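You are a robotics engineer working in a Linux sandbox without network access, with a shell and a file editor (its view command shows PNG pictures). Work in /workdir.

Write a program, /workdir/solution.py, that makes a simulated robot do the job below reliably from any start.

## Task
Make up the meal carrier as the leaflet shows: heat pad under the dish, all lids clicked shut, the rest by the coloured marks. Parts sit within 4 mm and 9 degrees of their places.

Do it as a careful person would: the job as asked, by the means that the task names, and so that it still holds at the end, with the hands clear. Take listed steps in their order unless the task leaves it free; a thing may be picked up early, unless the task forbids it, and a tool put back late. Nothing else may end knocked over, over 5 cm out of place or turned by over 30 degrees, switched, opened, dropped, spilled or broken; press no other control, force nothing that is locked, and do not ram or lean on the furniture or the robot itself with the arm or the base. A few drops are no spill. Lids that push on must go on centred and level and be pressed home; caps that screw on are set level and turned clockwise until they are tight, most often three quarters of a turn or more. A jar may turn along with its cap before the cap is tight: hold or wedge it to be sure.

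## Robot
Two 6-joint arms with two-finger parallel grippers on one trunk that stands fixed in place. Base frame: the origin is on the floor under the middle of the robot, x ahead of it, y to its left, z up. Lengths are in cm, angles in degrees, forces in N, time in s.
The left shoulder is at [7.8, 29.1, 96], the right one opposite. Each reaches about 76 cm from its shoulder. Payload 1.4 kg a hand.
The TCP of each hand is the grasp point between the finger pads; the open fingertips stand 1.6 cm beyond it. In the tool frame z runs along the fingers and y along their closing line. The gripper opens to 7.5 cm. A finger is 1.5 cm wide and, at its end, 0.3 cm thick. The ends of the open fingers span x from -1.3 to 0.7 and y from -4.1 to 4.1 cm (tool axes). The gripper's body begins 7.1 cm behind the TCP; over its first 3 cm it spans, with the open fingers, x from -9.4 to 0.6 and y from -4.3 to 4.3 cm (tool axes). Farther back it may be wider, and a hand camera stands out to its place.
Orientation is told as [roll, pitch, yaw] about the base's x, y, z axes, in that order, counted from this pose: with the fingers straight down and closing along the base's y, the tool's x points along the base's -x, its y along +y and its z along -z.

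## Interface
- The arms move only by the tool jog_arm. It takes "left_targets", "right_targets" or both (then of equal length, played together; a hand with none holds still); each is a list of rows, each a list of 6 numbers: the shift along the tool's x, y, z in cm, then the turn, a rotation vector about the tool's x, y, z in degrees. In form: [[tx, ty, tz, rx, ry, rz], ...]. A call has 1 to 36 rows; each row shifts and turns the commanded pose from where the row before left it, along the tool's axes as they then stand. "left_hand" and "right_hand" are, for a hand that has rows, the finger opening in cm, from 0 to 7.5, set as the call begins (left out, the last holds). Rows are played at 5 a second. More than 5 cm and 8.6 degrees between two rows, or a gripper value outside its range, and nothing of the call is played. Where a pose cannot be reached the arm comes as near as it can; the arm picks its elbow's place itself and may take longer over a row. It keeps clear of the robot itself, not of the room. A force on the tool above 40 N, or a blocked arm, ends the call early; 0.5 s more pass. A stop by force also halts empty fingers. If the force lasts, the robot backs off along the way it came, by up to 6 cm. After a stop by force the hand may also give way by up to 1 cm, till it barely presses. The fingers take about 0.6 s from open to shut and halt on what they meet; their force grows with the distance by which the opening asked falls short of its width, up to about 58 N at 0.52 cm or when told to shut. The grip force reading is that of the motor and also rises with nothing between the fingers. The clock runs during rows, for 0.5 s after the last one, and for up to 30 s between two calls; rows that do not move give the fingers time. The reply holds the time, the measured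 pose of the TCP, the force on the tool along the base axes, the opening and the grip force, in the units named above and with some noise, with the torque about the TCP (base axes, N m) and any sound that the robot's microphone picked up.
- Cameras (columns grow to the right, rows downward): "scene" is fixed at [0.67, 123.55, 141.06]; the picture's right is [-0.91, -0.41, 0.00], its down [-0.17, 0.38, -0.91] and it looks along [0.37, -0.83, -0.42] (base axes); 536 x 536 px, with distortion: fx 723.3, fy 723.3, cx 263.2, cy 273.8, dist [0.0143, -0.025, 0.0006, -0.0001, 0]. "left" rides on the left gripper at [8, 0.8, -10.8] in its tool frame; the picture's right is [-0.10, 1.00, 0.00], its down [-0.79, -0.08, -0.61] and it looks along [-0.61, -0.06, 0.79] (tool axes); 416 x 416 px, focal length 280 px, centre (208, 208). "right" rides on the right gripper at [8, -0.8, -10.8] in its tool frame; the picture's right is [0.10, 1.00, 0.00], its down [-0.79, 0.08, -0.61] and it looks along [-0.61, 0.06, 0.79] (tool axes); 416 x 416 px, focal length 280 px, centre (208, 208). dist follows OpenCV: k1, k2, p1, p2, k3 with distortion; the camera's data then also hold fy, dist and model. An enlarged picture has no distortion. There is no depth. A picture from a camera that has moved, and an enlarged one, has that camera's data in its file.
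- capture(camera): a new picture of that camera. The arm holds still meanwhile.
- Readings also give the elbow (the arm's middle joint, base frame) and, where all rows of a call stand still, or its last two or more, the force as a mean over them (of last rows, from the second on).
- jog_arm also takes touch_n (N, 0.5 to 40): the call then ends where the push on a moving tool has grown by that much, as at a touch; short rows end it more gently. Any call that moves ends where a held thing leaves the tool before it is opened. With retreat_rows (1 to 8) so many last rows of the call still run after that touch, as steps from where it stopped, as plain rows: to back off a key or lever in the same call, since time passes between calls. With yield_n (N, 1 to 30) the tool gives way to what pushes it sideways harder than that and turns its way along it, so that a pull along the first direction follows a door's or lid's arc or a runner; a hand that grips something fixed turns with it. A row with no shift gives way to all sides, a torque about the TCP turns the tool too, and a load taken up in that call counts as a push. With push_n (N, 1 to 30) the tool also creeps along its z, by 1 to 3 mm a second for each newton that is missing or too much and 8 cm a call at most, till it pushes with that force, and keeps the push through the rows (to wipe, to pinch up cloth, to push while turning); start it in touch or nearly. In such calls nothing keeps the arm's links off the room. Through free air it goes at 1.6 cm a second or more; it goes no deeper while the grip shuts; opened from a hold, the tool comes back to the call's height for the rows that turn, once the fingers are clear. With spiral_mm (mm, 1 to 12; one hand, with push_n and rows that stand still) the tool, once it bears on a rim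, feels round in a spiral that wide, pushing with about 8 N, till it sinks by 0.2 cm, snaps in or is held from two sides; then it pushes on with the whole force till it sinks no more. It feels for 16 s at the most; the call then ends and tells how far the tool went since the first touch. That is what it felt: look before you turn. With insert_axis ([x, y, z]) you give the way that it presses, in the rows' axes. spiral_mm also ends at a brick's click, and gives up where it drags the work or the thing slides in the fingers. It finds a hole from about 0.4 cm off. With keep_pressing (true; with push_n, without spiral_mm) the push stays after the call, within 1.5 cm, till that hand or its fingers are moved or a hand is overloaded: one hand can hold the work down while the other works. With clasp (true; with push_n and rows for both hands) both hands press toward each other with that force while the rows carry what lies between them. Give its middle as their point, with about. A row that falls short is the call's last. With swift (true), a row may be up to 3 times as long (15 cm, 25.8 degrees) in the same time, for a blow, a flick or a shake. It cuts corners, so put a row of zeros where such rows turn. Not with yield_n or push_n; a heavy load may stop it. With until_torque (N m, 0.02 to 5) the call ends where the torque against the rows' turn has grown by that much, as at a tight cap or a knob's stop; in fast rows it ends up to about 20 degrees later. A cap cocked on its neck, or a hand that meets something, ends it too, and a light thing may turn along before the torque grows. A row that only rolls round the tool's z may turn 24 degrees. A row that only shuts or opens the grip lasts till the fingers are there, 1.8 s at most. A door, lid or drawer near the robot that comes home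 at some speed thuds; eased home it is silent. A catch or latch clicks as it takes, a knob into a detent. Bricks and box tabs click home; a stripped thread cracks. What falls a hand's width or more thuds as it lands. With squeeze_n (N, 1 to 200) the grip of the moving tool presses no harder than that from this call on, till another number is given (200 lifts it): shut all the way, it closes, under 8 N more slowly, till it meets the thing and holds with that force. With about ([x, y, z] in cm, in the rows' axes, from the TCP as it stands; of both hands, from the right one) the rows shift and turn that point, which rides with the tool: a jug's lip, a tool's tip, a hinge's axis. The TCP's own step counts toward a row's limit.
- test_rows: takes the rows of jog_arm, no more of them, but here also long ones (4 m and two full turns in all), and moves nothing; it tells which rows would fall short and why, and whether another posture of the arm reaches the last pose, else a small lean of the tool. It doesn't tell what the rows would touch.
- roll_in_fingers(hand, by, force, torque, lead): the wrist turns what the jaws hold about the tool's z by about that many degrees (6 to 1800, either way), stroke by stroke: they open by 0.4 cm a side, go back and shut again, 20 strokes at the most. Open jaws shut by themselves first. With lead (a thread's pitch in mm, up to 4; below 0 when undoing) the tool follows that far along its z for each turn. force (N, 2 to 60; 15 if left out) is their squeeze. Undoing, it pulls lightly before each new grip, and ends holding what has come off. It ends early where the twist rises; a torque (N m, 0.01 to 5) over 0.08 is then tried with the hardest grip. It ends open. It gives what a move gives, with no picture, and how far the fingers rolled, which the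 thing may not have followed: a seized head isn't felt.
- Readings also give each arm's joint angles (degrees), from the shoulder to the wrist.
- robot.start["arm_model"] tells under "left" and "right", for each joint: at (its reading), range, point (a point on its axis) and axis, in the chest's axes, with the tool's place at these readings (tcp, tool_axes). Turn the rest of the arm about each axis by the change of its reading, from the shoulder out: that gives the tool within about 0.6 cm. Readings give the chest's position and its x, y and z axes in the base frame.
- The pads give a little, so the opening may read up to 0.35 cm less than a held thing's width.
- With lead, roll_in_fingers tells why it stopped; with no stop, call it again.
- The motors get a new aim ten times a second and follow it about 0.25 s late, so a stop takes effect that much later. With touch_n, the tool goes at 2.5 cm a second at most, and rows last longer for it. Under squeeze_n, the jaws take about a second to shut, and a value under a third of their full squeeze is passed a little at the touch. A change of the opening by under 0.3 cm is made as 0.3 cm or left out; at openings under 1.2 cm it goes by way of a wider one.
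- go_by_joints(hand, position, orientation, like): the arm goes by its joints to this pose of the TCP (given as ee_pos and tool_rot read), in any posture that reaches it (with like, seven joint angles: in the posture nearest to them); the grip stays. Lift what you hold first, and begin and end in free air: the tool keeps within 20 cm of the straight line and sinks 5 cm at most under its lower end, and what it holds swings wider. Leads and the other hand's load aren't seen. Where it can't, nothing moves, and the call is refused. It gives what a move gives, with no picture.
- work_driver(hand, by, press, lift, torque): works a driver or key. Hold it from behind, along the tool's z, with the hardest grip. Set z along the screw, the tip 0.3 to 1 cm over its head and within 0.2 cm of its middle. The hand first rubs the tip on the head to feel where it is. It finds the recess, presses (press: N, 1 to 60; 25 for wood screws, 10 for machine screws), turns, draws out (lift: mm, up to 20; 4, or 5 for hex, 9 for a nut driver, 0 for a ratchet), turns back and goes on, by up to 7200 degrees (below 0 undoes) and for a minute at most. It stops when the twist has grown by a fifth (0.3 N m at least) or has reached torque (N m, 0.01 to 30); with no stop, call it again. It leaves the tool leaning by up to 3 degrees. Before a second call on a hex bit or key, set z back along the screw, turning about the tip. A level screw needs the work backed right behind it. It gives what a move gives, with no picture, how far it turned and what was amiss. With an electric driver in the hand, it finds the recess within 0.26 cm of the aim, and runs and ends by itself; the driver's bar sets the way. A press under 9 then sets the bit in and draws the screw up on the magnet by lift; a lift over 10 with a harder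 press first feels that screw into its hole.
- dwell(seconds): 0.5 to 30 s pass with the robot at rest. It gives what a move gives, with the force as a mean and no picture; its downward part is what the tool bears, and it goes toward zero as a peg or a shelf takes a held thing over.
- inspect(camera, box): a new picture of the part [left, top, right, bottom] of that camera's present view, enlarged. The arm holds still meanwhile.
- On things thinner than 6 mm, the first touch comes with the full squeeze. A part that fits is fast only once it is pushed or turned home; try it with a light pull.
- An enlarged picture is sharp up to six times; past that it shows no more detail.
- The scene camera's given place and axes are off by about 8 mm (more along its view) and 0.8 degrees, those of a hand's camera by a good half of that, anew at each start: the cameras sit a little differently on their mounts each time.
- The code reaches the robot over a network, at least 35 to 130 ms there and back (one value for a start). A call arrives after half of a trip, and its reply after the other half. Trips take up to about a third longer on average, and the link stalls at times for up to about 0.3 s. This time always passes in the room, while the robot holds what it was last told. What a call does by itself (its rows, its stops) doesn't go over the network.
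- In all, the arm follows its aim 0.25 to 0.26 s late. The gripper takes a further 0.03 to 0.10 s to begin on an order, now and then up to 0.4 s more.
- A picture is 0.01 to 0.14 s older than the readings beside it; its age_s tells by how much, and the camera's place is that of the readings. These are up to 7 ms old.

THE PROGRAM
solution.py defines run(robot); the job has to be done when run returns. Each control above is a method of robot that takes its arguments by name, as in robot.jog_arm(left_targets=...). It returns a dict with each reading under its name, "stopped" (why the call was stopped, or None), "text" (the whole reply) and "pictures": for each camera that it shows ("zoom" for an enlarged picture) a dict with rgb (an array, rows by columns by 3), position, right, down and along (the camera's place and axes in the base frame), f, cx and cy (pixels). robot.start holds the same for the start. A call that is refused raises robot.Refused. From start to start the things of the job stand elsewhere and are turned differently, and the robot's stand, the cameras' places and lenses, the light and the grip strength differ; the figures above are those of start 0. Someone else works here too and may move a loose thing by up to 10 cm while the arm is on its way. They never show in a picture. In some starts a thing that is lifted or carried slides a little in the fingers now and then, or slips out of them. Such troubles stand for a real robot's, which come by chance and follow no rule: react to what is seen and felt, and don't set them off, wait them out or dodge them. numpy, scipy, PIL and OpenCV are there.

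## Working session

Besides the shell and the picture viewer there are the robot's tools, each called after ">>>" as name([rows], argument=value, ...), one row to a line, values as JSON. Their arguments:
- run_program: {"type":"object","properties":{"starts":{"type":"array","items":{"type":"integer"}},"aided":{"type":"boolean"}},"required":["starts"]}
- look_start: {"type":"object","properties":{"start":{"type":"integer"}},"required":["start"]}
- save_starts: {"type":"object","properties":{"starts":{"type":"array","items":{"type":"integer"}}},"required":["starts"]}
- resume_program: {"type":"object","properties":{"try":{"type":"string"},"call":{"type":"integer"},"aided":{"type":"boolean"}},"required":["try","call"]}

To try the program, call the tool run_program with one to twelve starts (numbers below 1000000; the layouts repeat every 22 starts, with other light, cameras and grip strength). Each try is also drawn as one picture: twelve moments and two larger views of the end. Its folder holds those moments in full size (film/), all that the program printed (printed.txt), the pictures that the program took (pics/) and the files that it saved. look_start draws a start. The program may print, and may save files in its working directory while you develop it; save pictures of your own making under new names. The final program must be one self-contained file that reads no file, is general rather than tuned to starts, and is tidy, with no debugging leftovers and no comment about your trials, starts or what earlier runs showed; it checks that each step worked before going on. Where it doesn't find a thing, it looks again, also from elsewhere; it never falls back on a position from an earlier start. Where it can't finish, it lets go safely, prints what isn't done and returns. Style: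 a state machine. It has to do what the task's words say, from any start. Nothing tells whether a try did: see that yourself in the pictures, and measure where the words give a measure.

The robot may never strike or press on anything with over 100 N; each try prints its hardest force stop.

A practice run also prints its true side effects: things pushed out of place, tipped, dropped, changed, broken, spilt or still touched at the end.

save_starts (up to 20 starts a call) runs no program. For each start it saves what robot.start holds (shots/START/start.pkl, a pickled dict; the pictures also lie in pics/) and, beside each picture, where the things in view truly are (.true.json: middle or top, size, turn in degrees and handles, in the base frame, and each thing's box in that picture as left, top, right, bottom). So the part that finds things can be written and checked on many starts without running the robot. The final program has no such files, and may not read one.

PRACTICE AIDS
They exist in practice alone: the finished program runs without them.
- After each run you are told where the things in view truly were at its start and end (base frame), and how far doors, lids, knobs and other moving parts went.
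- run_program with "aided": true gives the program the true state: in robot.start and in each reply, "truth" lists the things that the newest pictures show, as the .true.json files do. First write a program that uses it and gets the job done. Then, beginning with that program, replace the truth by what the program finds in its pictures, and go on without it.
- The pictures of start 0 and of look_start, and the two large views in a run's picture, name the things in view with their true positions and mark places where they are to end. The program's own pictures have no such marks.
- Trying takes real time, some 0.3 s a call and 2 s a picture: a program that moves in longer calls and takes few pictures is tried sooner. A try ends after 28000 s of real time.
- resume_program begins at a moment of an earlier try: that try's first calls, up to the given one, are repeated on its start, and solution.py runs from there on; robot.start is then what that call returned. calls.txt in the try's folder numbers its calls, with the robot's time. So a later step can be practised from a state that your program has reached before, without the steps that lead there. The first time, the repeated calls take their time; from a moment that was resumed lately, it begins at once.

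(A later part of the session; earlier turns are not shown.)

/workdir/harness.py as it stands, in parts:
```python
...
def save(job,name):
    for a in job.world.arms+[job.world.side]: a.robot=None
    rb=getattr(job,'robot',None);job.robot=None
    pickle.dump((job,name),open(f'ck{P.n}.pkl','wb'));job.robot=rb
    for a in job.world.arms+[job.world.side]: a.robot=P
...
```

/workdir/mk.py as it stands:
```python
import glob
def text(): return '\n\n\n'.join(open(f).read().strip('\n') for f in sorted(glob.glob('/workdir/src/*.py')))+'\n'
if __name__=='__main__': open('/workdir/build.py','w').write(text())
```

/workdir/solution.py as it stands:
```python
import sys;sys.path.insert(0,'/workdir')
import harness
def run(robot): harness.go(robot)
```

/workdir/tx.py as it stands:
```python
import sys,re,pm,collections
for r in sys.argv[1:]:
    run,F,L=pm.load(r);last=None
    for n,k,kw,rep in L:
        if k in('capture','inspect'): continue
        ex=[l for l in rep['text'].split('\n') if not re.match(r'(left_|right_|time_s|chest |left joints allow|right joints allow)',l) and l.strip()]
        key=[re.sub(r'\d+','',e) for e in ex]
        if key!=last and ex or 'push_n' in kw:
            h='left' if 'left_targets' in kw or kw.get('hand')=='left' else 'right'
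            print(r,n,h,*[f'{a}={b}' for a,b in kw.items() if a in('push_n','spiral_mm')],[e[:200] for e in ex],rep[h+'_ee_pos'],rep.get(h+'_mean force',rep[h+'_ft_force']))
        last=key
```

```bash
cd /workdir && cat src/c_vision.py; cat lg.py; cat pm.py; cat ed.py
```

```text
# ---------------------------------------------------------------- seeing

def chroma(rgb):
    """Two numbers for a colour that do not change with the shading."""
    log = np.log(np.asarray(rgb, np.float32) + 12)
    return np.stack([(log[..., 0] - log[..., 1]) * 0.707, (log[..., 0] + log[..., 1] - 2 * log[..., 2]) * 0.408], -1)


def look_up(image, pixels):
    flat = np.asarray(pixels, np.float32).reshape(-1, 2)
    padded = np.zeros((-(-len(flat) // 512) * 512 or 512, 2), np.float32)
    padded[:len(flat)] = flat
    values = cv2.remap(image, padded.reshape(-1, 512, 2), None, cv2.INTER_LINEAR)
    return values.reshape(len(padded), -1)[:len(flat)].reshape(pixels.shape[:-1] + image.shape[2:])


class View:
    """A picture with its camera's pose; `free` is 1 where the robot's own hand is not in the way."""

    def __init__(self, picture, pose, balance):
        self.rgb = picture["rgb"].astype(np.float32) * np.float32(balance)
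        self.pose, self.focal = pose, picture["f"]
        self.centre = np.array([picture["cx"], picture["cy"]]) - 0.5
        self.free = np.zeros(self.rgb.shape[:2], np.float32)
        self.free[4:-4, 4:-4] = 1
        self.chroma = chroma(cv2.GaussianBlur(self.rgb, (0, 0), 0.8))

    @cached_property
    def grain(self):
        """Near an edge, the unit vector at twice the angle of its normal; elsewhere about zero."""
        log = np.log(self.rgb + 25)
        fine, wide = cv2.GaussianBlur(log, (0, 0), 0.9), cv2.GaussianBlur(log, (0, 0), 3)
        dx, dy = (cv2.Sobel(fine - 0.7 * wide, cv2.CV_32F, *order) / 8 for order in ((1, 0), (0, 1)))
        xx, yy, xy = (np.sum(product, axis=2) for product in (dx * dx, dy * dy, dx * dy))
        grain = np.dstack([xx - yy, 2 * xy]) / (xx + yy + 0.0008)[..., None]
        return cv2.GaussianBlur(grain, (0, 0), 1.6)

    def likeness(self, colour):
        """How well each pixel has the colour, from 0 to 1."""
        hue = chroma(colour)
        size = np.linalg.norm(hue)
        if size < 0.1:
            bright = np.clip(self.rgb.mean(axis=2) / 40 - 1.8, 0, 1)
            return bright * np.exp(-0.5 * np.sum((self.chroma - hue) ** 2, axis=2) / 0.08 ** 2)
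        along, across = self.chroma @ hue / size ** 2, self.chroma @ (hue[::-1] * np.float32([-1, 1])) / size ** 2
        angle = np.arctan2(across, along) / (0.14 + 0.045 / size)
        return np.clip(3.3 * along - 1.2, 0, 1) * np.clip(5 - 2 * along, 0, 1) * np.exp(-0.5 * angle ** 2)

    def project(self, points):
        local = (points - self.pose[:3, 3]) @ self.pose[:3, :3]
        return self.centre + self.focal * local[..., :2] / np.maximum(local[..., 2:], 0.5)

    def cover(self, corners, border=7):
        hull = cv2.convexHull(np.clip(self.project(corners), -3000, 3000).round().astype(np.int32))
        cv2.fillConvexPoly(self.free, hull, 0)
        cv2.polylines(self.free, [hull], True, 0, border)


class Edges:
    """Points on the edges that a view should show of a thing, in the thing's own frame."""

    def __init__(self, thing, pose, view, others=()):
        points, directions, changes, hues, owners = [], [], [], [], []

        def add(where, way, change, hue, owner):
            for column, value in zip((points, directions, changes, hues), (where, way, change, hue)):
                column.append(np.broadcast_to(value, (len(where), np.shape(value)[-1])))
            owners.append(np.full(len(where), owner))

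        for number, solid in enumerate(thing.solids):
            if solid.colour is not None:
                hull = cv2.convexHull(view.project(apply(pose, solid.corners)).astype(np.float32),
                                      clockwise=True, returnPoints=False).ravel()
                hue = chroma(solid.colour)
                add(*sample_loop(solid.corners[hull], 0.3), np.zeros(3), hue * (np.linalg.norm(hue) > 0.2), number)
        eye = view.pose[:3, 3]
        for line in thing.lines:
            facing = line.facing(apply(inverse(pose), eye))
            add(line.points[facing], line.directions[facing], line.change, np.zeros(2), -1)
        self.points, self.directions, self.changes, self.hues = map(np.vstack, (points, directions, changes, hues))
        owners = np.concatenate(owners)
        world = apply(pose, self.points)
        seen = look_up(view.free, view.project(world)) > 0.9
        for number, solid in enumerate(thing.solids):
            test = seen & (owners != number)
            seen[test] = ~solid.hides(self.points[test], apply(inverse(pose), eye), -0.03)
        for other in (other for other in others if other is not thing):
            back = inverse(other.pose)
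            for solid in other.solids if seen.any() else ():
                margin = 0.0 if solid.hollows else 0.12
                seen[seen] = ~solid.hides(apply(back, world[seen]), apply(back, eye), margin)
        self.share = seen.mean()
        self.points, self.directions = self.points[seen], self.directions[seen]
        self.changes, self.hues = self.changes[seen], self.hues[seen]

    def pixels(self, pose, view):
        """Where the points fall in the picture, and the outward normals there."""
        pixels = view.project(apply(pose, self.points))
        along = view.project(apply(pose, self.points + 0.01 * self.directions)) - pixels
        return pixels, along[:, ::-1] * [-1, 1] / (np.linalg.norm(along, axis=1, keepdims=True) + 1e-9)

    def measure(self, pose, view, reach):
        """For each point, how many pixels farther out the picture's edge lies, and whether there is one."""
        pixels, normals = self.pixels(pose, view)
        offsets = np.arange(-reach - 3, reach + 3.01, 0.5)
        probes = pixels[:, None] + offsets[:, None] * normals[:, None]
        slope = gaussian_filter1d(look_up(view.rgb, probes), 1.3, axis=1, order=1, mode="nearest") * 2
        strength = np.linalg.norm(slope, axis=2) + 1e-6
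        known = np.linalg.norm(self.changes, axis=1, keepdims=True)
        agreement = np.einsum("nsc,nc->ns", slope, self.changes / (known + 1e-9)) / strength
        weight = np.where(known > 0, np.clip(2.5 * agreement - 0.75, 0, 1), 1)
        tint = np.einsum("nsc,nc->ns", look_up(view.chroma, probes), self.hues)
        fall = (np.roll(tint, 4, axis=1) - np.roll(tint, -4, axis=1)) / (np.sum(self.hues ** 2, axis=1)[:, None] + 1e-9)
        weight = weight * np.where(self.hues.any(axis=1)[:, None], np.clip(0.1 + 3 * fall, 0.05, 1), 1)
        peak = (strength > np.roll(strength, 1, axis=1)) & (strength >= np.roll(strength, -1, axis=1))
        merit = peak * (np.abs(offsets) <= reach) * weight * strength ** 2 / (strength ** 2 + 80)
        merit *= look_up(view.free, probes) > 0.9
        best = np.argmax(merit * np.exp(-0.5 * (offsets / reach) ** 2), axis=1).clip(1, len(offsets) - 2)
        rows = np.arange(len(best))
        before, top, after = (strength[rows, best + k] for k in (-1, 0, 1))
        found = offsets[best] + 0.25 * np.clip((before - after) / np.minimum(before - 2 * top + after, -1e-6), -1, 1)
        return found, merit[rows, best] > 0.1


def robust_step(rows, misses, prior, pull, reach):
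    """The step that explains most of the misses, and its information matrix."""
    step = np.zeros(6)
    for scale in (0.5, 0.3, 0.2, 0.2):
        weight = 1 / (1 + ((misses - rows @ step) / (scale * reach)) ** 2) / 0.8 ** 2
        information = prior + rows.T @ (rows * weight[:, None])
        step = np.linalg.solve(information, rows.T @ (misses * weight) + pull)
    return step, information


class Fit:
    """Refines a thing's pose by its edges in some views, from a guess with the given covariance.

    Its quality is the share of the expected edge points that are there; for that, each view may be a hair off.
    """

    def __init__(self, thing, guess, covariance, views, others=(), reaches=(5, 3, 2, 2), start=None):
        prior = np.linalg.inv(covariance)
        self.pose = guess if start is None else start
        for number, reach in enumerate(reaches):
            if number % 2 == 0:
                edges = [Edges(thing, self.pose, view, others) for view in views]
            rows, misses = [np.zeros((0, 6))], [np.zeros(0)]
            for edge, view in zip(edges, views):
                if len(edge.points):
                    found, good = edge.measure(self.pose, view, reach)
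                    rows.append(self.gradient(edge, view)[good])
                    misses.append(found[good])
            step, information = robust_step(np.vstack(rows), np.concatenate(misses), prior,
                                            prior @ difference(guess, self.pose), reach)
            self.pose = nudged(self.pose, step)
        self.covariance = np.linalg.inv(information)
        self.count, self.hits = sum(len(edge.points) for edge in edges), 0
        for row, miss in zip(rows, misses):
            rest = miss - row @ step
            rest -= row @ robust_step(row, rest, np.linalg.inv(spread(0.03, 0.03, 0.03, 0.1, 0.1, 0.1)), 0, 3)[0]
            self.hits += int(np.sum(np.abs(rest) < 0.8))
        self.quality = self.hits / max(self.count, 20)

    def gradient(self, edge, view):
        world = apply(self.pose, edge.points)
        pixels, normals = edge.pixels(self.pose, view)
        depth = (world - view.pose[:3, 3]) @ view.pose[:3, 2]
        local = np.c_[normals * view.focal, -np.sum(normals * (pixels - view.centre), axis=1)] / depth[:, None]
        push = local @ view.pose[:3, :3].T
        return np.c_[push, np.radians(np.cross(world - self.pose[:3, 3], push))]


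def spread(*deviations):
    return np.diag(np.square(deviations))


def search_carrier(view, middle, heights):
    """The carrier's rough pose: the level place at which its coloured marks match the picture best."""
    cells = 3
    grid = np.mgrid[-36:36:1 / cells, -36:36:1 / cells].transpose(1, 2, 0) + middle
    marks = []
    for yaw in range(-30, 31, 3):
        mark = np.zeros((38 * cells, 44 * cells, 2), np.float32)
        for colour, at, _, inner, outer, _ in ROUND_POCKETS.values():
            x, y = (apply(turn("z", yaw), (*at, 0))[:2] + (19, 22)) * cells * 16
            cv2.circle(mark, (int(y), int(x)), int((inner + outer) * cells * 8), chroma(colour).tolist(), 1, cv2.LINE_8, 4)
        marks.append((yaw, cv2.GaussianBlur(mark, (0, 0), 0.8)))
    best = (-1, None)
    for height in heights:
        pixels = view.project(np.dstack([grid, np.full(grid.shape[:2], height)]))
        flat = look_up(view.chroma, pixels)
        flat = flat - cv2.GaussianBlur(flat, (0, 0), 2.5)
        flat *= (look_up(view.free, pixels) / (np.linalg.norm(flat, axis=2) + 0.12))[..., None]
        for yaw, mark in marks:
            _, match, _, (column, row) = cv2.minMaxLoc(cv2.matchTemplate(flat, mark, cv2.TM_CCORR))
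            if match > best[0]:
                best = (match, shift(*(grid[row, column] + (19, 22)), height) @ turn("z", yaw))
    return best[1]


class SideCamera:
    """The fixed camera. It looks across the hand cameras' line of sight, and so shows the depths that they can't."""

    def __init__(self, robot):
        self.robot, self.whole = robot, robot.start["pictures"]["scene"]
        self.pose, self.balance = camera_pose(self.whole), np.ones(3)

    def enlarge(self, place, size):
        """A new view that is `size` wide at the place."""
        local = apply(inverse(self.pose), place)
        room = min(self.whole["rgb"].shape[:2]) - 1
        side = min(int(self.whole["f"] * size / local[2]), room)
        middle = self.whole["f"] * local[:2] / local[2] + (self.whole["cx"], self.whole["cy"])
        corner = np.clip(middle - side / 2, 0, room - side).astype(int)
        reply = self.robot.inspect(camera="scene", box=np.r_[corner, corner + side].tolist())
        return View(reply["pictures"]["zoom"], self.pose, self.balance)


def tint_points(thing):
    """Points within the thing that show its colour from every side."""
    solid = thing.tint
    box = np.mgrid[-1:1:5j, -1:1:5j, -1:1:3j].reshape(3, -1).T
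    points = solid.middle + box * [0.85 * solid.half_x, 0.85 * solid.half_y, 0.35 * (solid.high - solid.low)]
    return points[solid.distance(points) < -0.02][::2]


def search(thing, views, places, orientations, others=()):
    """The poses, out of the places and orientations, at which the views show the thing best, each with its score."""
    masks = []
    for view in views:
        masked = copy.copy(view)
        masked.free = view.free.copy()
        for other in others:
            for solid in other.solids:
                if solid.colour is not None:
                    masked.cover(apply(other.pose, solid.corners), 1)
        masks.append(masked.free)
    tinted = bool(thing.colours)
    tints = [np.max([view.likeness(colour) for colour in thing.colours], axis=0) if tinted else 1 for view in views]
    maps = [np.dstack([tint * mask, mask, view.grain * mask[..., None]]) for view, tint, mask in zip(views, tints, masks)]

    def colour_score(spots, points):
        sums = sum(look_up(layers[..., :2], view.project(spots[:, None] + points)).mean(axis=1)
                   for view, layers in zip(views, maps))
        return sums[:, 0] / (sums[:, 1] + 0.15)

    def edge_score(spots, pose):
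        sums, count = np.zeros((len(spots), 2)), 1
        for view, layers in zip(views, maps):
            edges = Edges(thing, pose, view)
            if len(edges.points):
                points, normals = apply(pose, edges.points)[::2] - pose[:3, 3], edges.pixels(pose, view)[1][::2]
                doubled = np.c_[normals[:, 0] ** 2 - normals[:, 1] ** 2, 2 * normals[:, 0] * normals[:, 1]]
                values = look_up(layers, view.project(spots[:, None] + points))
                sums += np.c_[np.einsum("snc,nc->s", values[..., 2:], doubled), values[..., 1].sum(axis=1)]
                count = max(count, len(points) / edges.share)
        return np.maximum(sums[:, 0], 0) / (sums[:, 1] + 0.4 * count)

    if tinted:
        places = places[colour_score(places, thing.tint.middle[None]) > 0.3]
    found = []
    for orientation in orientations:
        colours = colour_score(places, apply(orientation, tint_points(thing))) if tinted else np.ones(len(places))
        spots, colours = places[colours > 0.35], colours[colours > 0.35]
        _, blocks = np.unique(np.floor(spots / (7, 7, 1)), axis=0, return_inverse=True)
        for number in np.unique(blocks):
            inside = spots[blocks == number]
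            scores = colours[blocks == number] * edge_score(inside, shift(*inside.mean(axis=0)) @ orientation)
            found.append((scores.max(), shift(*inside[scores.argmax()]) @ orientation))
    return sorted(found, key=lambda item: -item[0])


def locate(thing, guess, covariance, views, others):
    """The fit from the guess or, if that is poor, the best one within three deviations of it."""
    best = Fit(thing, guess, covariance, views, others)
    if best.quality > 0.8:
        return best
    variances, ways = np.linalg.eigh(covariance[:3, :3])
    steps = [0.2 * np.arange(-count, count + 1) for count in (15 * np.sqrt(variances)).round()]
    places = guess[:3, 3] + np.stack(np.meshgrid(*steps), -1).reshape(-1, 3) @ ways.T
    orientations = [shift(*-guess[:3, 3]) @ guess]
    variances, ways = np.linalg.eigh(covariance[3:, 3:])
    for variance, way in zip(variances, ways.T):
        if variance > 15 and (thing.period or abs(way @ guess[:3, 2]) < 0.7):
            orientations += [nudged(orientations[0], np.r_[0, 0, 0, share * math.sqrt(variance) * way])
                             for share in (-2.4, -1.6, -0.8, 0.8, 1.6, 2.4)]
    for _, start in search(thing, views, places, orientations)[:4]:
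        fit = Fit(thing, guess, covariance, views, others, start=start)
        best = fit if fit.hits > 1.05 * best.hits else best
    return best
import sys,re,glob
# lg.py run first last [width]
run=glob.glob(f'/workdir/runs/{sys.argv[1]}*')[0];a=int(sys.argv[2]);b=int(sys.argv[3]) if len(sys.argv)>3 else 9999;n=0
for l in open(run+'/log.txt'):
    m=re.match(r'\[(\d+) ',l)
    if m: n=int(m.group(1))
    if a<=n<=b:
        l=re.sub(r' sag .*','',l);l=re.sub(r' r=\d+','',l);l=re.sub(r'(?<![\d])0\.','.',l);l=re.sub(r' +',' ',l).replace('[ ','[').replace(' ]',']')
        print(l.rstrip()[:170])
from dev import *
def load(run):
    run=glob.glob(f'/workdir/runs/{run}*')[0];F,L=pickle.load(open(run+'/log.pkl','rb'));return run,F,L
def things():
    C=make_carrier();T={p.name:p for p in make_parts(C)};T['carrier']=C;T['tray']=make_tray();T['leaflet']=make_leaflet();T['holder']=T['peg'].stand;return T
def view(run,f):
    p=pickle.load(open(f"{run}/v{f['call']}.pkl",'rb'));p['rgb']=cv2.imdecode(p['rgb'],1);v=View(p,f['view'],f['balance'])
    v.free=np.unpackbits(f['free'])[:v.free.size].reshape(v.free.shape).astype(np.float32);return v
def others(f,T):
    o=[]
    for n,p in f['others']: t=copy.copy(T[n]);t.pose=p;o.append(t)
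    return o
if __name__=='__main__':
    T=things();ims=[];lab=[];size=int(os.environ.get('S',500))
    for a in sys.argv[1:]:
        if '_' in a: run,F,L=load(a);continue
        c,_,n=a.partition(':');fs=[f for f in F if f['call']==int(c)]
        if n:
            f=[f for f in fs if f['name'].startswith(n)][-1];ims.append(overlay(view(run,f),[(T[f['name']],f['pose'])],4,others(f,T),size))
        else:
            v=view(run,fs[-1]);last={f['name']:f for f in fs}
            ims.append(cv2.resize(overlay(v,[(T[n],np.eye(4) if n=='carrier' else f['pose']) for n,f in last.items()],2,[o for o in others(fs[-1],T) if o.name not in last]),(size,size),interpolation=cv2.INTER_AREA))
        lab.append(a)
    sheet(ims,int(os.environ.get('C',3)),labels=lab)
def sub(f,a,b,n=1):
    f=f if '/' in f or f.endswith('.py') else __import__('glob').glob(f'/workdir/src/{f}_*.py')[0]
    s=open(f).read();assert a in s,(f,a);open(f,'w').write(s.replace(a,b) if n==0 else s.replace(a,b,n))
def between(f,a,b,new):
    f=__import__('glob').glob(f'/workdir/src/{f}_*.py')[0]
    s=open(f).read();i=s.index(a);j=s.index(b,i+len(a)) if b else len(s);open(f,'w').write(s[:i]+new+s[j:])
```

```bash
cd /workdir && python3 mk.py && cp build.py solution.py && wc solution.py && python3 tx.py 025_start4 025_start22 025_start5 2>&1 | head -40; python3 lg.py 025_start22 425 520
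```

```text
 1813 10846 89940 solution.py
025_start4 178 left ['heard: snap'] [47.36, 26.63, 84.95] [-3.3, -0.5, -0.4]
025_start4 328 right ['heard: snap'] [56.34, 3.19, 86.81] [-9.8, -7.1, -2.6]
025_start4 353 left ['heard: snap'] [56.78, 13.6, 82.78] [-3.0, -0.8, -0.6]
025_start4 372 left ['heard: snap'] [56.83, 21.59, 83.02] [4.0, -0.9, 0.7]
025_start4 392 left ['heard: snap'] [57.23, 29.26, 83.3] [4.4, 1.1, -0.3]
025_start22 252 left ['heard: snap'] [50.93, 16.23, 85.08] [-5.1, 1.3, -1.1]
025_start22 434 right ['heard: snap'] [59.97, -7.5, 86.14] [3.1, 3.0, 0.4]
025_start5 136 left ['heard: snap'] [47.51, 18.73, 85.28] [0.5, 0.5, 0.6]
025_start5 281 right ['heard: snap'] [56.78, -3.75, 86.53] [-3.4, 0.2, -1.0]
025_start5 307 right ['heard: snap'] [55.64, 5.95, 83.78] [-7.7, -6.8, -1.1]
025_start5 332 left ['heard: snap'] [56.95, 14.27, 83.52] [1.6, -2.0, -0.6]
025_start5 356 left ['heard: snap'] [57.22, 22.24, 83.59] [-1.4, 1.1, -1.0]
[428 t=784] insert cup lid
 creep from [.04 -.04 .8] to [.1 -.03 .27] z 4.83 F [2. 1. 1.]
 creep from [.1 -.03 .48] to [.36 .05 .41] z 4.76 F [-1. . 1.]
[433 t=793] press cup lid
 ! 434 None ['heard: snap']
[434 t=797] release cup lid
 rise 3.93 -> [.37 .14 3.87] F [4. 2. 1.] w 6.67
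[436 t=801] check cup lid
 fit@437 cup lid 253/333 d [.23 .07 .02 -. .02 .42] at [8.92 -12.43 4.67] lean .1
== snap lid try 1 right cost 2.29 tilt 40 twist 0 lean 0 depth .7
[438 t=801] approach snap lid
 fit@440 snap lid 108/120 d [-.12 -.11 .09 -.28 -.22 -1.13] at [-10.83 -41.47 -3.15] lean .4
[440 t=806] grasp snap lid
 settle 6 calls [-.05 .02 .16] -> [.05 .06 .1 .18 -.32 .85]
[449 t=819] lift snap lid
 fit@451 snap lid 63/77 d [.22 -.13 .16 -.03 -.12 .21] at [-10.63 -41.71 -.23] lean .9
[451 t=821] carry snap lid
[453 t=831] aim snap lid
 fit@454 snap lid 135/161 d [.3 .09 -.1 -.05 -1.87 .11] at [8.78 -2.92 2.44] lean 1.1
 fit@454 custard pot 13/18 d [-.01 -.03 . .01 .01 -.] at [8.87 -2.86 -2.25] lean .2
 settle 12 calls [.07 .05 .31] -> [-.26 -.2 -1.06 -.05 -1.29 .78]
[467 t=849] insert snap lid
 creep from [1.56 .57 .71] to [.64 .19 .61] z 2.36 F [4. 4. 3.]
[471 t=856] press snap lid
[474 t=870] release snap lid
 rise 2.70 -> [-1.11 -.75 .39] F [10. 7. -2.] w 6.84
[476 t=873] check snap lid
 fit@477 snap lid 73/167 d [1.06 .08 .19 .08 -.38 .38] at [9.91 -2.78 2.24] lean .6
 fit@477 snap lid 80/189 d [.85 .47 .07 -1.6 1.97 -.1] at [10.57 -2.32 2.29] lean 4.1
[478 t=873] lost snap lid
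[478 t=873] find snap lid
 fit@545 carrier 104/133 d [.04 .12 -.24 .28 -.04 .01]
 fit@551 carrier 310/357 d [-.01 .07 -.28 .38 .02 -.02]
UNFINISHED the snap lid was not found
END 551 1031.1 1105 tries 11511221100000000000 not done 12
```

>>> run_program(starts=[14,15])

```text
start 14: the program ran to its end; ended at 1280 s after 710 calls; force stops 0; side effects: none; picture: runs/026_start14/film.png
truly, at the start (base frame, cm): meal carrier middle [51.8, 5.4, 77.8], turned -91.0 degrees; heat pad middle [63.8, 33.1, 77.2], turned -91.0 degrees; dinner dish middle [43.1, 33.5, 78.7], turned -91.0 degrees; finger roll middle [62.2, 45.5, 78.4], turned -91.0 degrees; easy grip fork middle [46.8, 48.2, 77.4], turned -1.0 degrees; easy grip spoon middle [46.7, 43.0, 77.4], turned -1.0 degrees; soup pot middle [48.9, -27.6, 78.9], turned -91.0 degrees; pea pot middle [48.8, -35.9, 78.9], turned -91.0 degrees; custard pot middle [49.0, -19.3, 78.9], turned -91.0 degrees; feeding cup middle [57.1, -36.0, 80.4], turned -91.0 degrees; drinking straw middle [64.5, -36.8, 83.1], turned -91.0 degrees; butter portion middle [56.5, -18.7, 77.3], turned -91.0 degrees; jam portion middle [63.3, -18.8, 77.3], turned -91.0 degrees; little salt pot middle [60.4, -22.9, 78.6], turned -91.0 degrees; little pepper pot middle [64.6, -26.0, 78.6], turned -91.0 degrees; diet peg middle [64.6, -31.3, 78.3], turned -91.0 degrees
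truly, at the end (base frame, cm): meal carrier middle [51.8, 5.4, 77.8], turned -91.0 degrees; heat pad middle [50.7, 15.7, 77.4], turned 89.0 degrees; dinner dish middle [51.0, 15.6, 80.5], turned -91.0 degrees; finger roll middle [50.9, 4.6, 80.4], turned -91.0 degrees; easy grip fork middle [42.2, 14.3, 79.8], turned -91.0 degrees; easy grip spoon middle [42.1, -3.4, 79.8], turned -91.0 degrees; soup pot middle [60.9, 18.9, 79.9], turned -44.0 degrees; pea pot middle [60.8, 10.6, 79.9], turned -36.0 degrees; custard pot middle [60.5, 2.4, 79.9], turned -74.0 degrees; feeding cup middle [60.5, -7.2, 81.0], turned -70.0 degrees; drinking straw middle [60.5, -7.1, 84.2], turned -64.0 degrees; butter portion middle [53.4, -2.9, 79.7], turned -92.0 degrees; jam portion middle [48.0, -2.9, 79.7], turned -104.0 degrees; little salt pot middle [54.5, -9.4, 80.2], turned -89.0 degrees; little pepper pot middle [50.7, -9.4, 80.2], turned -64.0 degrees; diet peg middle [46.8, -9.3, 79.7], turned -55.0 degrees
The carrier is made up.

start 15: the program ran to its end; ended at 1256 s after 654 calls; force stops 0; side effects: none; picture: runs/026_start15/film.png
truly, at the start (base frame, cm): meal carrier middle [48.2, 8.9, 77.8], turned -91.0 degrees; heat pad middle [60.3, 36.6, 77.2], turned -91.0 degrees; dinner dish middle [39.6, 37.1, 78.7], turned -91.0 degrees; finger roll middle [58.7, 49.0, 78.4], turned -91.0 degrees; easy grip fork middle [43.2, 51.7, 77.4], turned -1.0 degrees; easy grip spoon middle [43.2, 46.5, 77.4], turned -1.0 degrees; soup pot middle [45.4, -24.1, 78.9], turned -91.0 degrees; pea pot middle [45.3, -32.4, 78.9], turned -91.0 degrees; custard pot middle [45.5, -15.8, 78.9], turned -91.0 degrees; feeding cup middle [53.6, -32.5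, 80.4], turned -91.0 degrees; drinking straw middle [61.0, -33.2, 83.1], turned -91.0 degrees; butter portion middle [53.0, -15.2, 77.3], turned -91.0 degrees; jam portion middle [59.8, -15.2, 77.3], turned -91.0 degrees; little salt pot middle [56.9, -19.4, 78.6], turned -91.0 degrees; little pepper pot middle [61.0, -22.4, 78.6], turned -91.0 degrees; diet peg middle [61.1, -27.7, 78.3], turned -91.0 degrees
truly, at the end (base frame, cm): meal carrier middle [48.2, 8.9, 77.8], turned -91.0 degrees; dinner dish middle [47.5, 19.2, 80.5], turned -91.0 degrees; finger roll middle [47.2, 8.4, 80.4], turned -89.0 degrees; easy grip fork middle [38.9, 17.8, 79.8], turned -91.0 degrees; easy grip spoon middle [38.6, 0.4, 79.8], turned -91.0 degrees; soup pot middle [57.2, 22.4, 79.9], turned -114.0 degrees; pea pot middle [57.2, 14.2, 79.9], turned -40.0 degrees; custard pot middle [57.1, 6.0, 79.9], turned -54.0 degrees; feeding cup middle [56.9, -3.6, 81.0], turned -53.0 degrees; drinking straw middle [56.9, -3.6, 84.2], turned -60.0 degrees; butter portion middle [49.9, 0.8, 79.7], turned -88.0 degrees; jam portion middle [44.3, 0.7, 79.7], turned -101.0 degrees; little salt pot middle [51.0, -5.8, 80.2], turned -97.0 degrees; little pepper pot middle [47.2, -5.9, 80.2], turned -55.0 degrees; diet peg middle [43.3, -5.8, 79.7], turned -60.0 degrees; dish lid middle [47.5, 19.2, 83.6], turned 90.0 degrees
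The carrier is made up.
```

View /workdir/runs/026_start14/film.png

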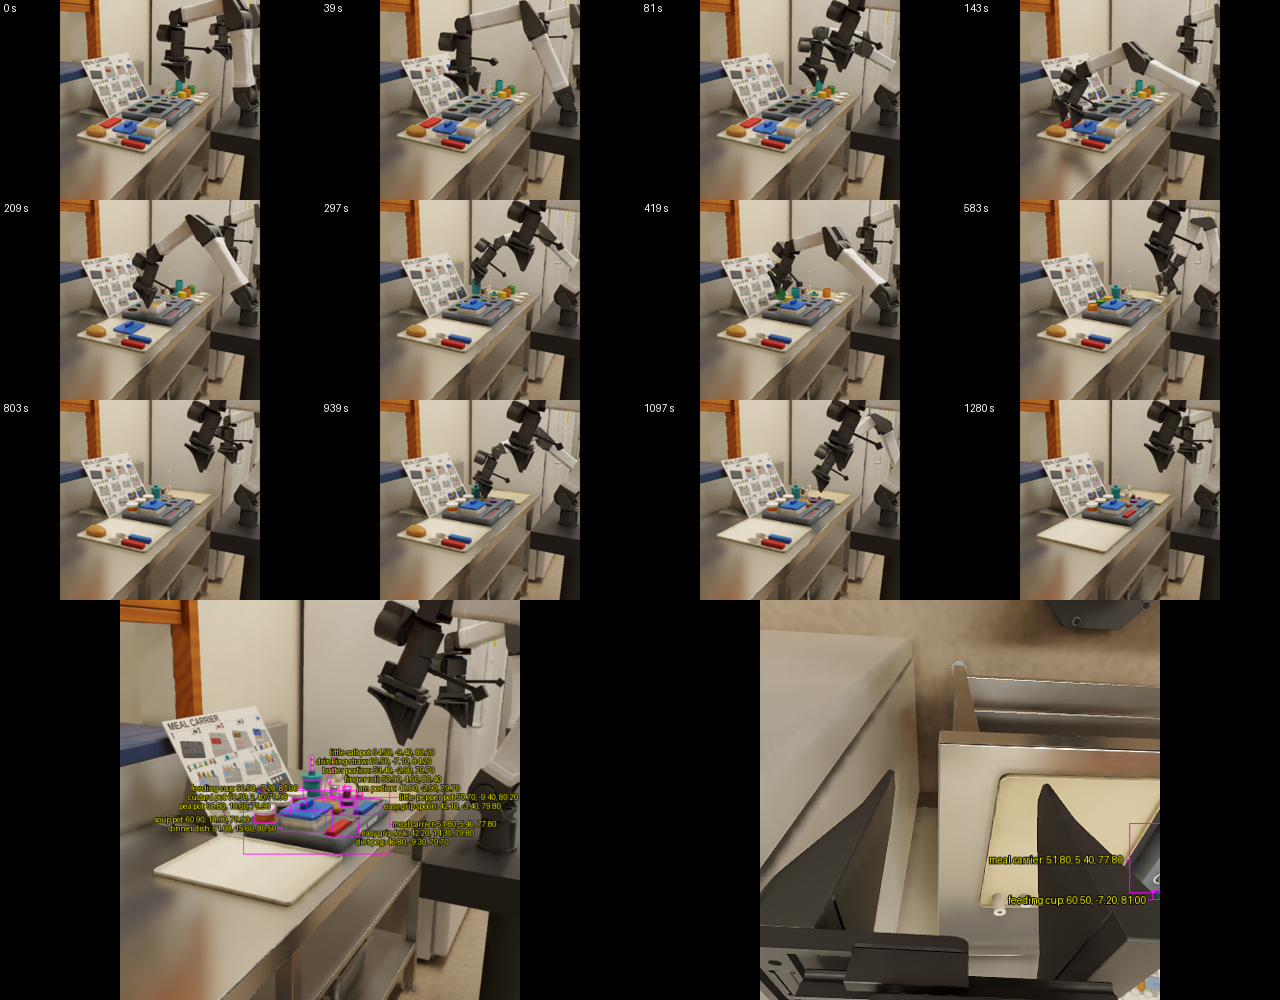

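```bash
cd /workdir; ls runs/026_start14 runs/026_start14/film; ls runs/026_start14/pics | tail -20; ls pics | head -50
```

```text
runs/026_start14:
calls.txt
film
film.png
pics
printed.txt
solution.py

runs/026_start14/film:
00_0s.png
01_39s.png
02_81s.png
03_143s.png
04_209s.png
05_297s.png
06_419s.png
07_583s.png
08_803s.png
09_939s.png
10_1097s.png
11_1280s.png
742_left.json
742_left.png
743_zoom.json
743_zoom.png
751_left.json
751_left.png
752_zoom.json
752_zoom.png
754_left.json
754_left.png
756_left.json
756_left.png
758_left.json
758_left.png
761_right.json
761_right.png
763_right.json
763_right.png
765_right.json
765_right.png
a.png
b.png
c.png
m.png
m1.png
z.png
```

```bash
cd /workdir && python3 -c "
from PIL import Image
fs=['754_left','756_left','758_left','761_right','763_right','765_right']
im=Image.new('RGB',(1560,1040))
for i,f in enumerate(fs): im.paste(Image.open(f'runs/026_start14/pics/{f}.png').resize((520,520),Image.LANCZOS),(520*(i%3),520*(i//3)))
im.save('pics/m.png')"; ls runs | head -40; ls runs/001*/pics | head -40
```

```text
002_start0
003_start0
004_start3
005_start6
007_start3
008_start3
009_start4
010_start4
011_start2
012_start0
012_start1
012_start10
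012_start13
012_start5
012_start8
013_start1
013_start3
014_start1
015_start1
015_start3
015_start5
016_start0
016_start1
016_start2
016_start3
017_start1
017_start2
017_start3
018_start2
019_start2
020_start1
020_start2
020_start3
021_start1
021_start2
022_start3
023_start1
024_start0
024_start1
024_start2ls: cannot access 'runs/001*/pics': No such file or directory
```

View /workdir/pics/m.png

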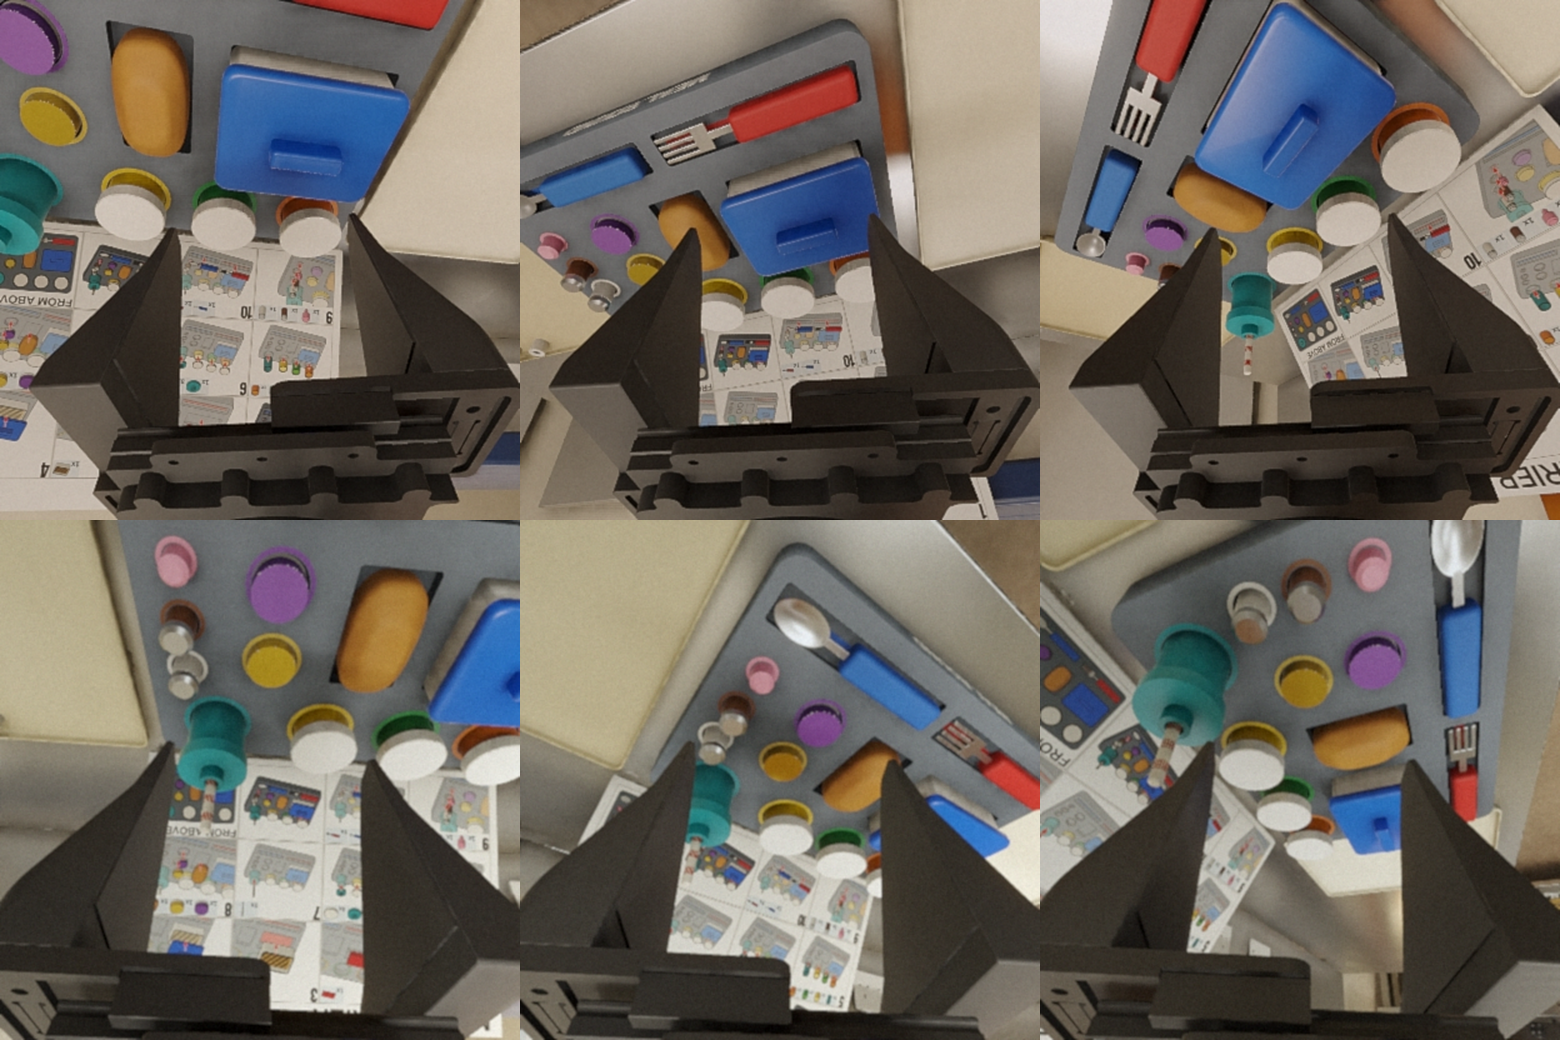

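```bash
cd /workdir && ls runs/002_start0/pics runs/003_start0/pics runs/004_start3/pics | grep png | tr '\n' ' '; cat runs/002_start0/calls.txt | cut -c1-150 | head -40
```

```text
000_left.png 000_right.png 000_scene.png 001_zoom.png 003_left.png 004_zoom.png 005_zoom.png 006_zoom.png 007_zoom.png 009_left.png 011_left.png 014_right.png 000_left.png 000_right.png 000_scene.png 002_left.png 004_left.png 006_left.png 009_left.png 011_left.png 013_left.png 016_left.png 018_left.png 020_left.png 023_left.png 026_left.png 029_left.png 031_left.png 033_left.png 036_left.png 039_right.png 042_right.png 044_right.png 046_right.png 049_right.png 051_right.png 053_right.png 055_right.png 058_right.png 060_right.png 062_right.png 000_left.png 000_right.png 000_scene.png 001_zoom.png 002_zoom.png 003_zoom.png 004_zoom.png 005_zoom.png 006_zoom.png 007_zoom.png 008_zoom.png 010_left.png 012_left.png 013_zoom.png 015_zoom.png 016_zoom.png 017_zoom.png 019_left.png 020_zoom.png 023_left.png 025_left.png 029_left.png 031_left.png 032_zoom.png 033_zoom.png 036_zoom.png 038_zoom.png 039_zoom.png 044_right.png 045_zoom.png 046_zoom.png 047_zoom.png 048_zoom.png 049_zoom.png 050_zoom.png 054_right.png 055_zoom.png 056_zoom.png 1 0.0 s inspect
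2 1.2 s jog_arm
3 1.2 s capture
4 1.3 s inspect
5 1.4 s inspect
6 1.4 s inspect
7 1.5 s inspect
8 2.2 s jog_arm
9 2.2 s capture
10 4.8 s jog_arm
11 4.9 s capture
12 6.2 s jog_arm
13 6.3 s capture
```

```bash
cd /workdir && python3 -c "
from PIL import Image
fs=['004_zoom','005_zoom','006_zoom','007_zoom']
im=Image.new('RGB',(1400,1400))
for i,f in enumerate(fs): im.paste(Image.open(f'runs/002_start0/pics/{f}.png').rotate(180).resize((700,700),Image.LANCZOS),(700*(i%2),700*(i//2)))
im.save('pics/m.png')"
```

```text
(no output)
```

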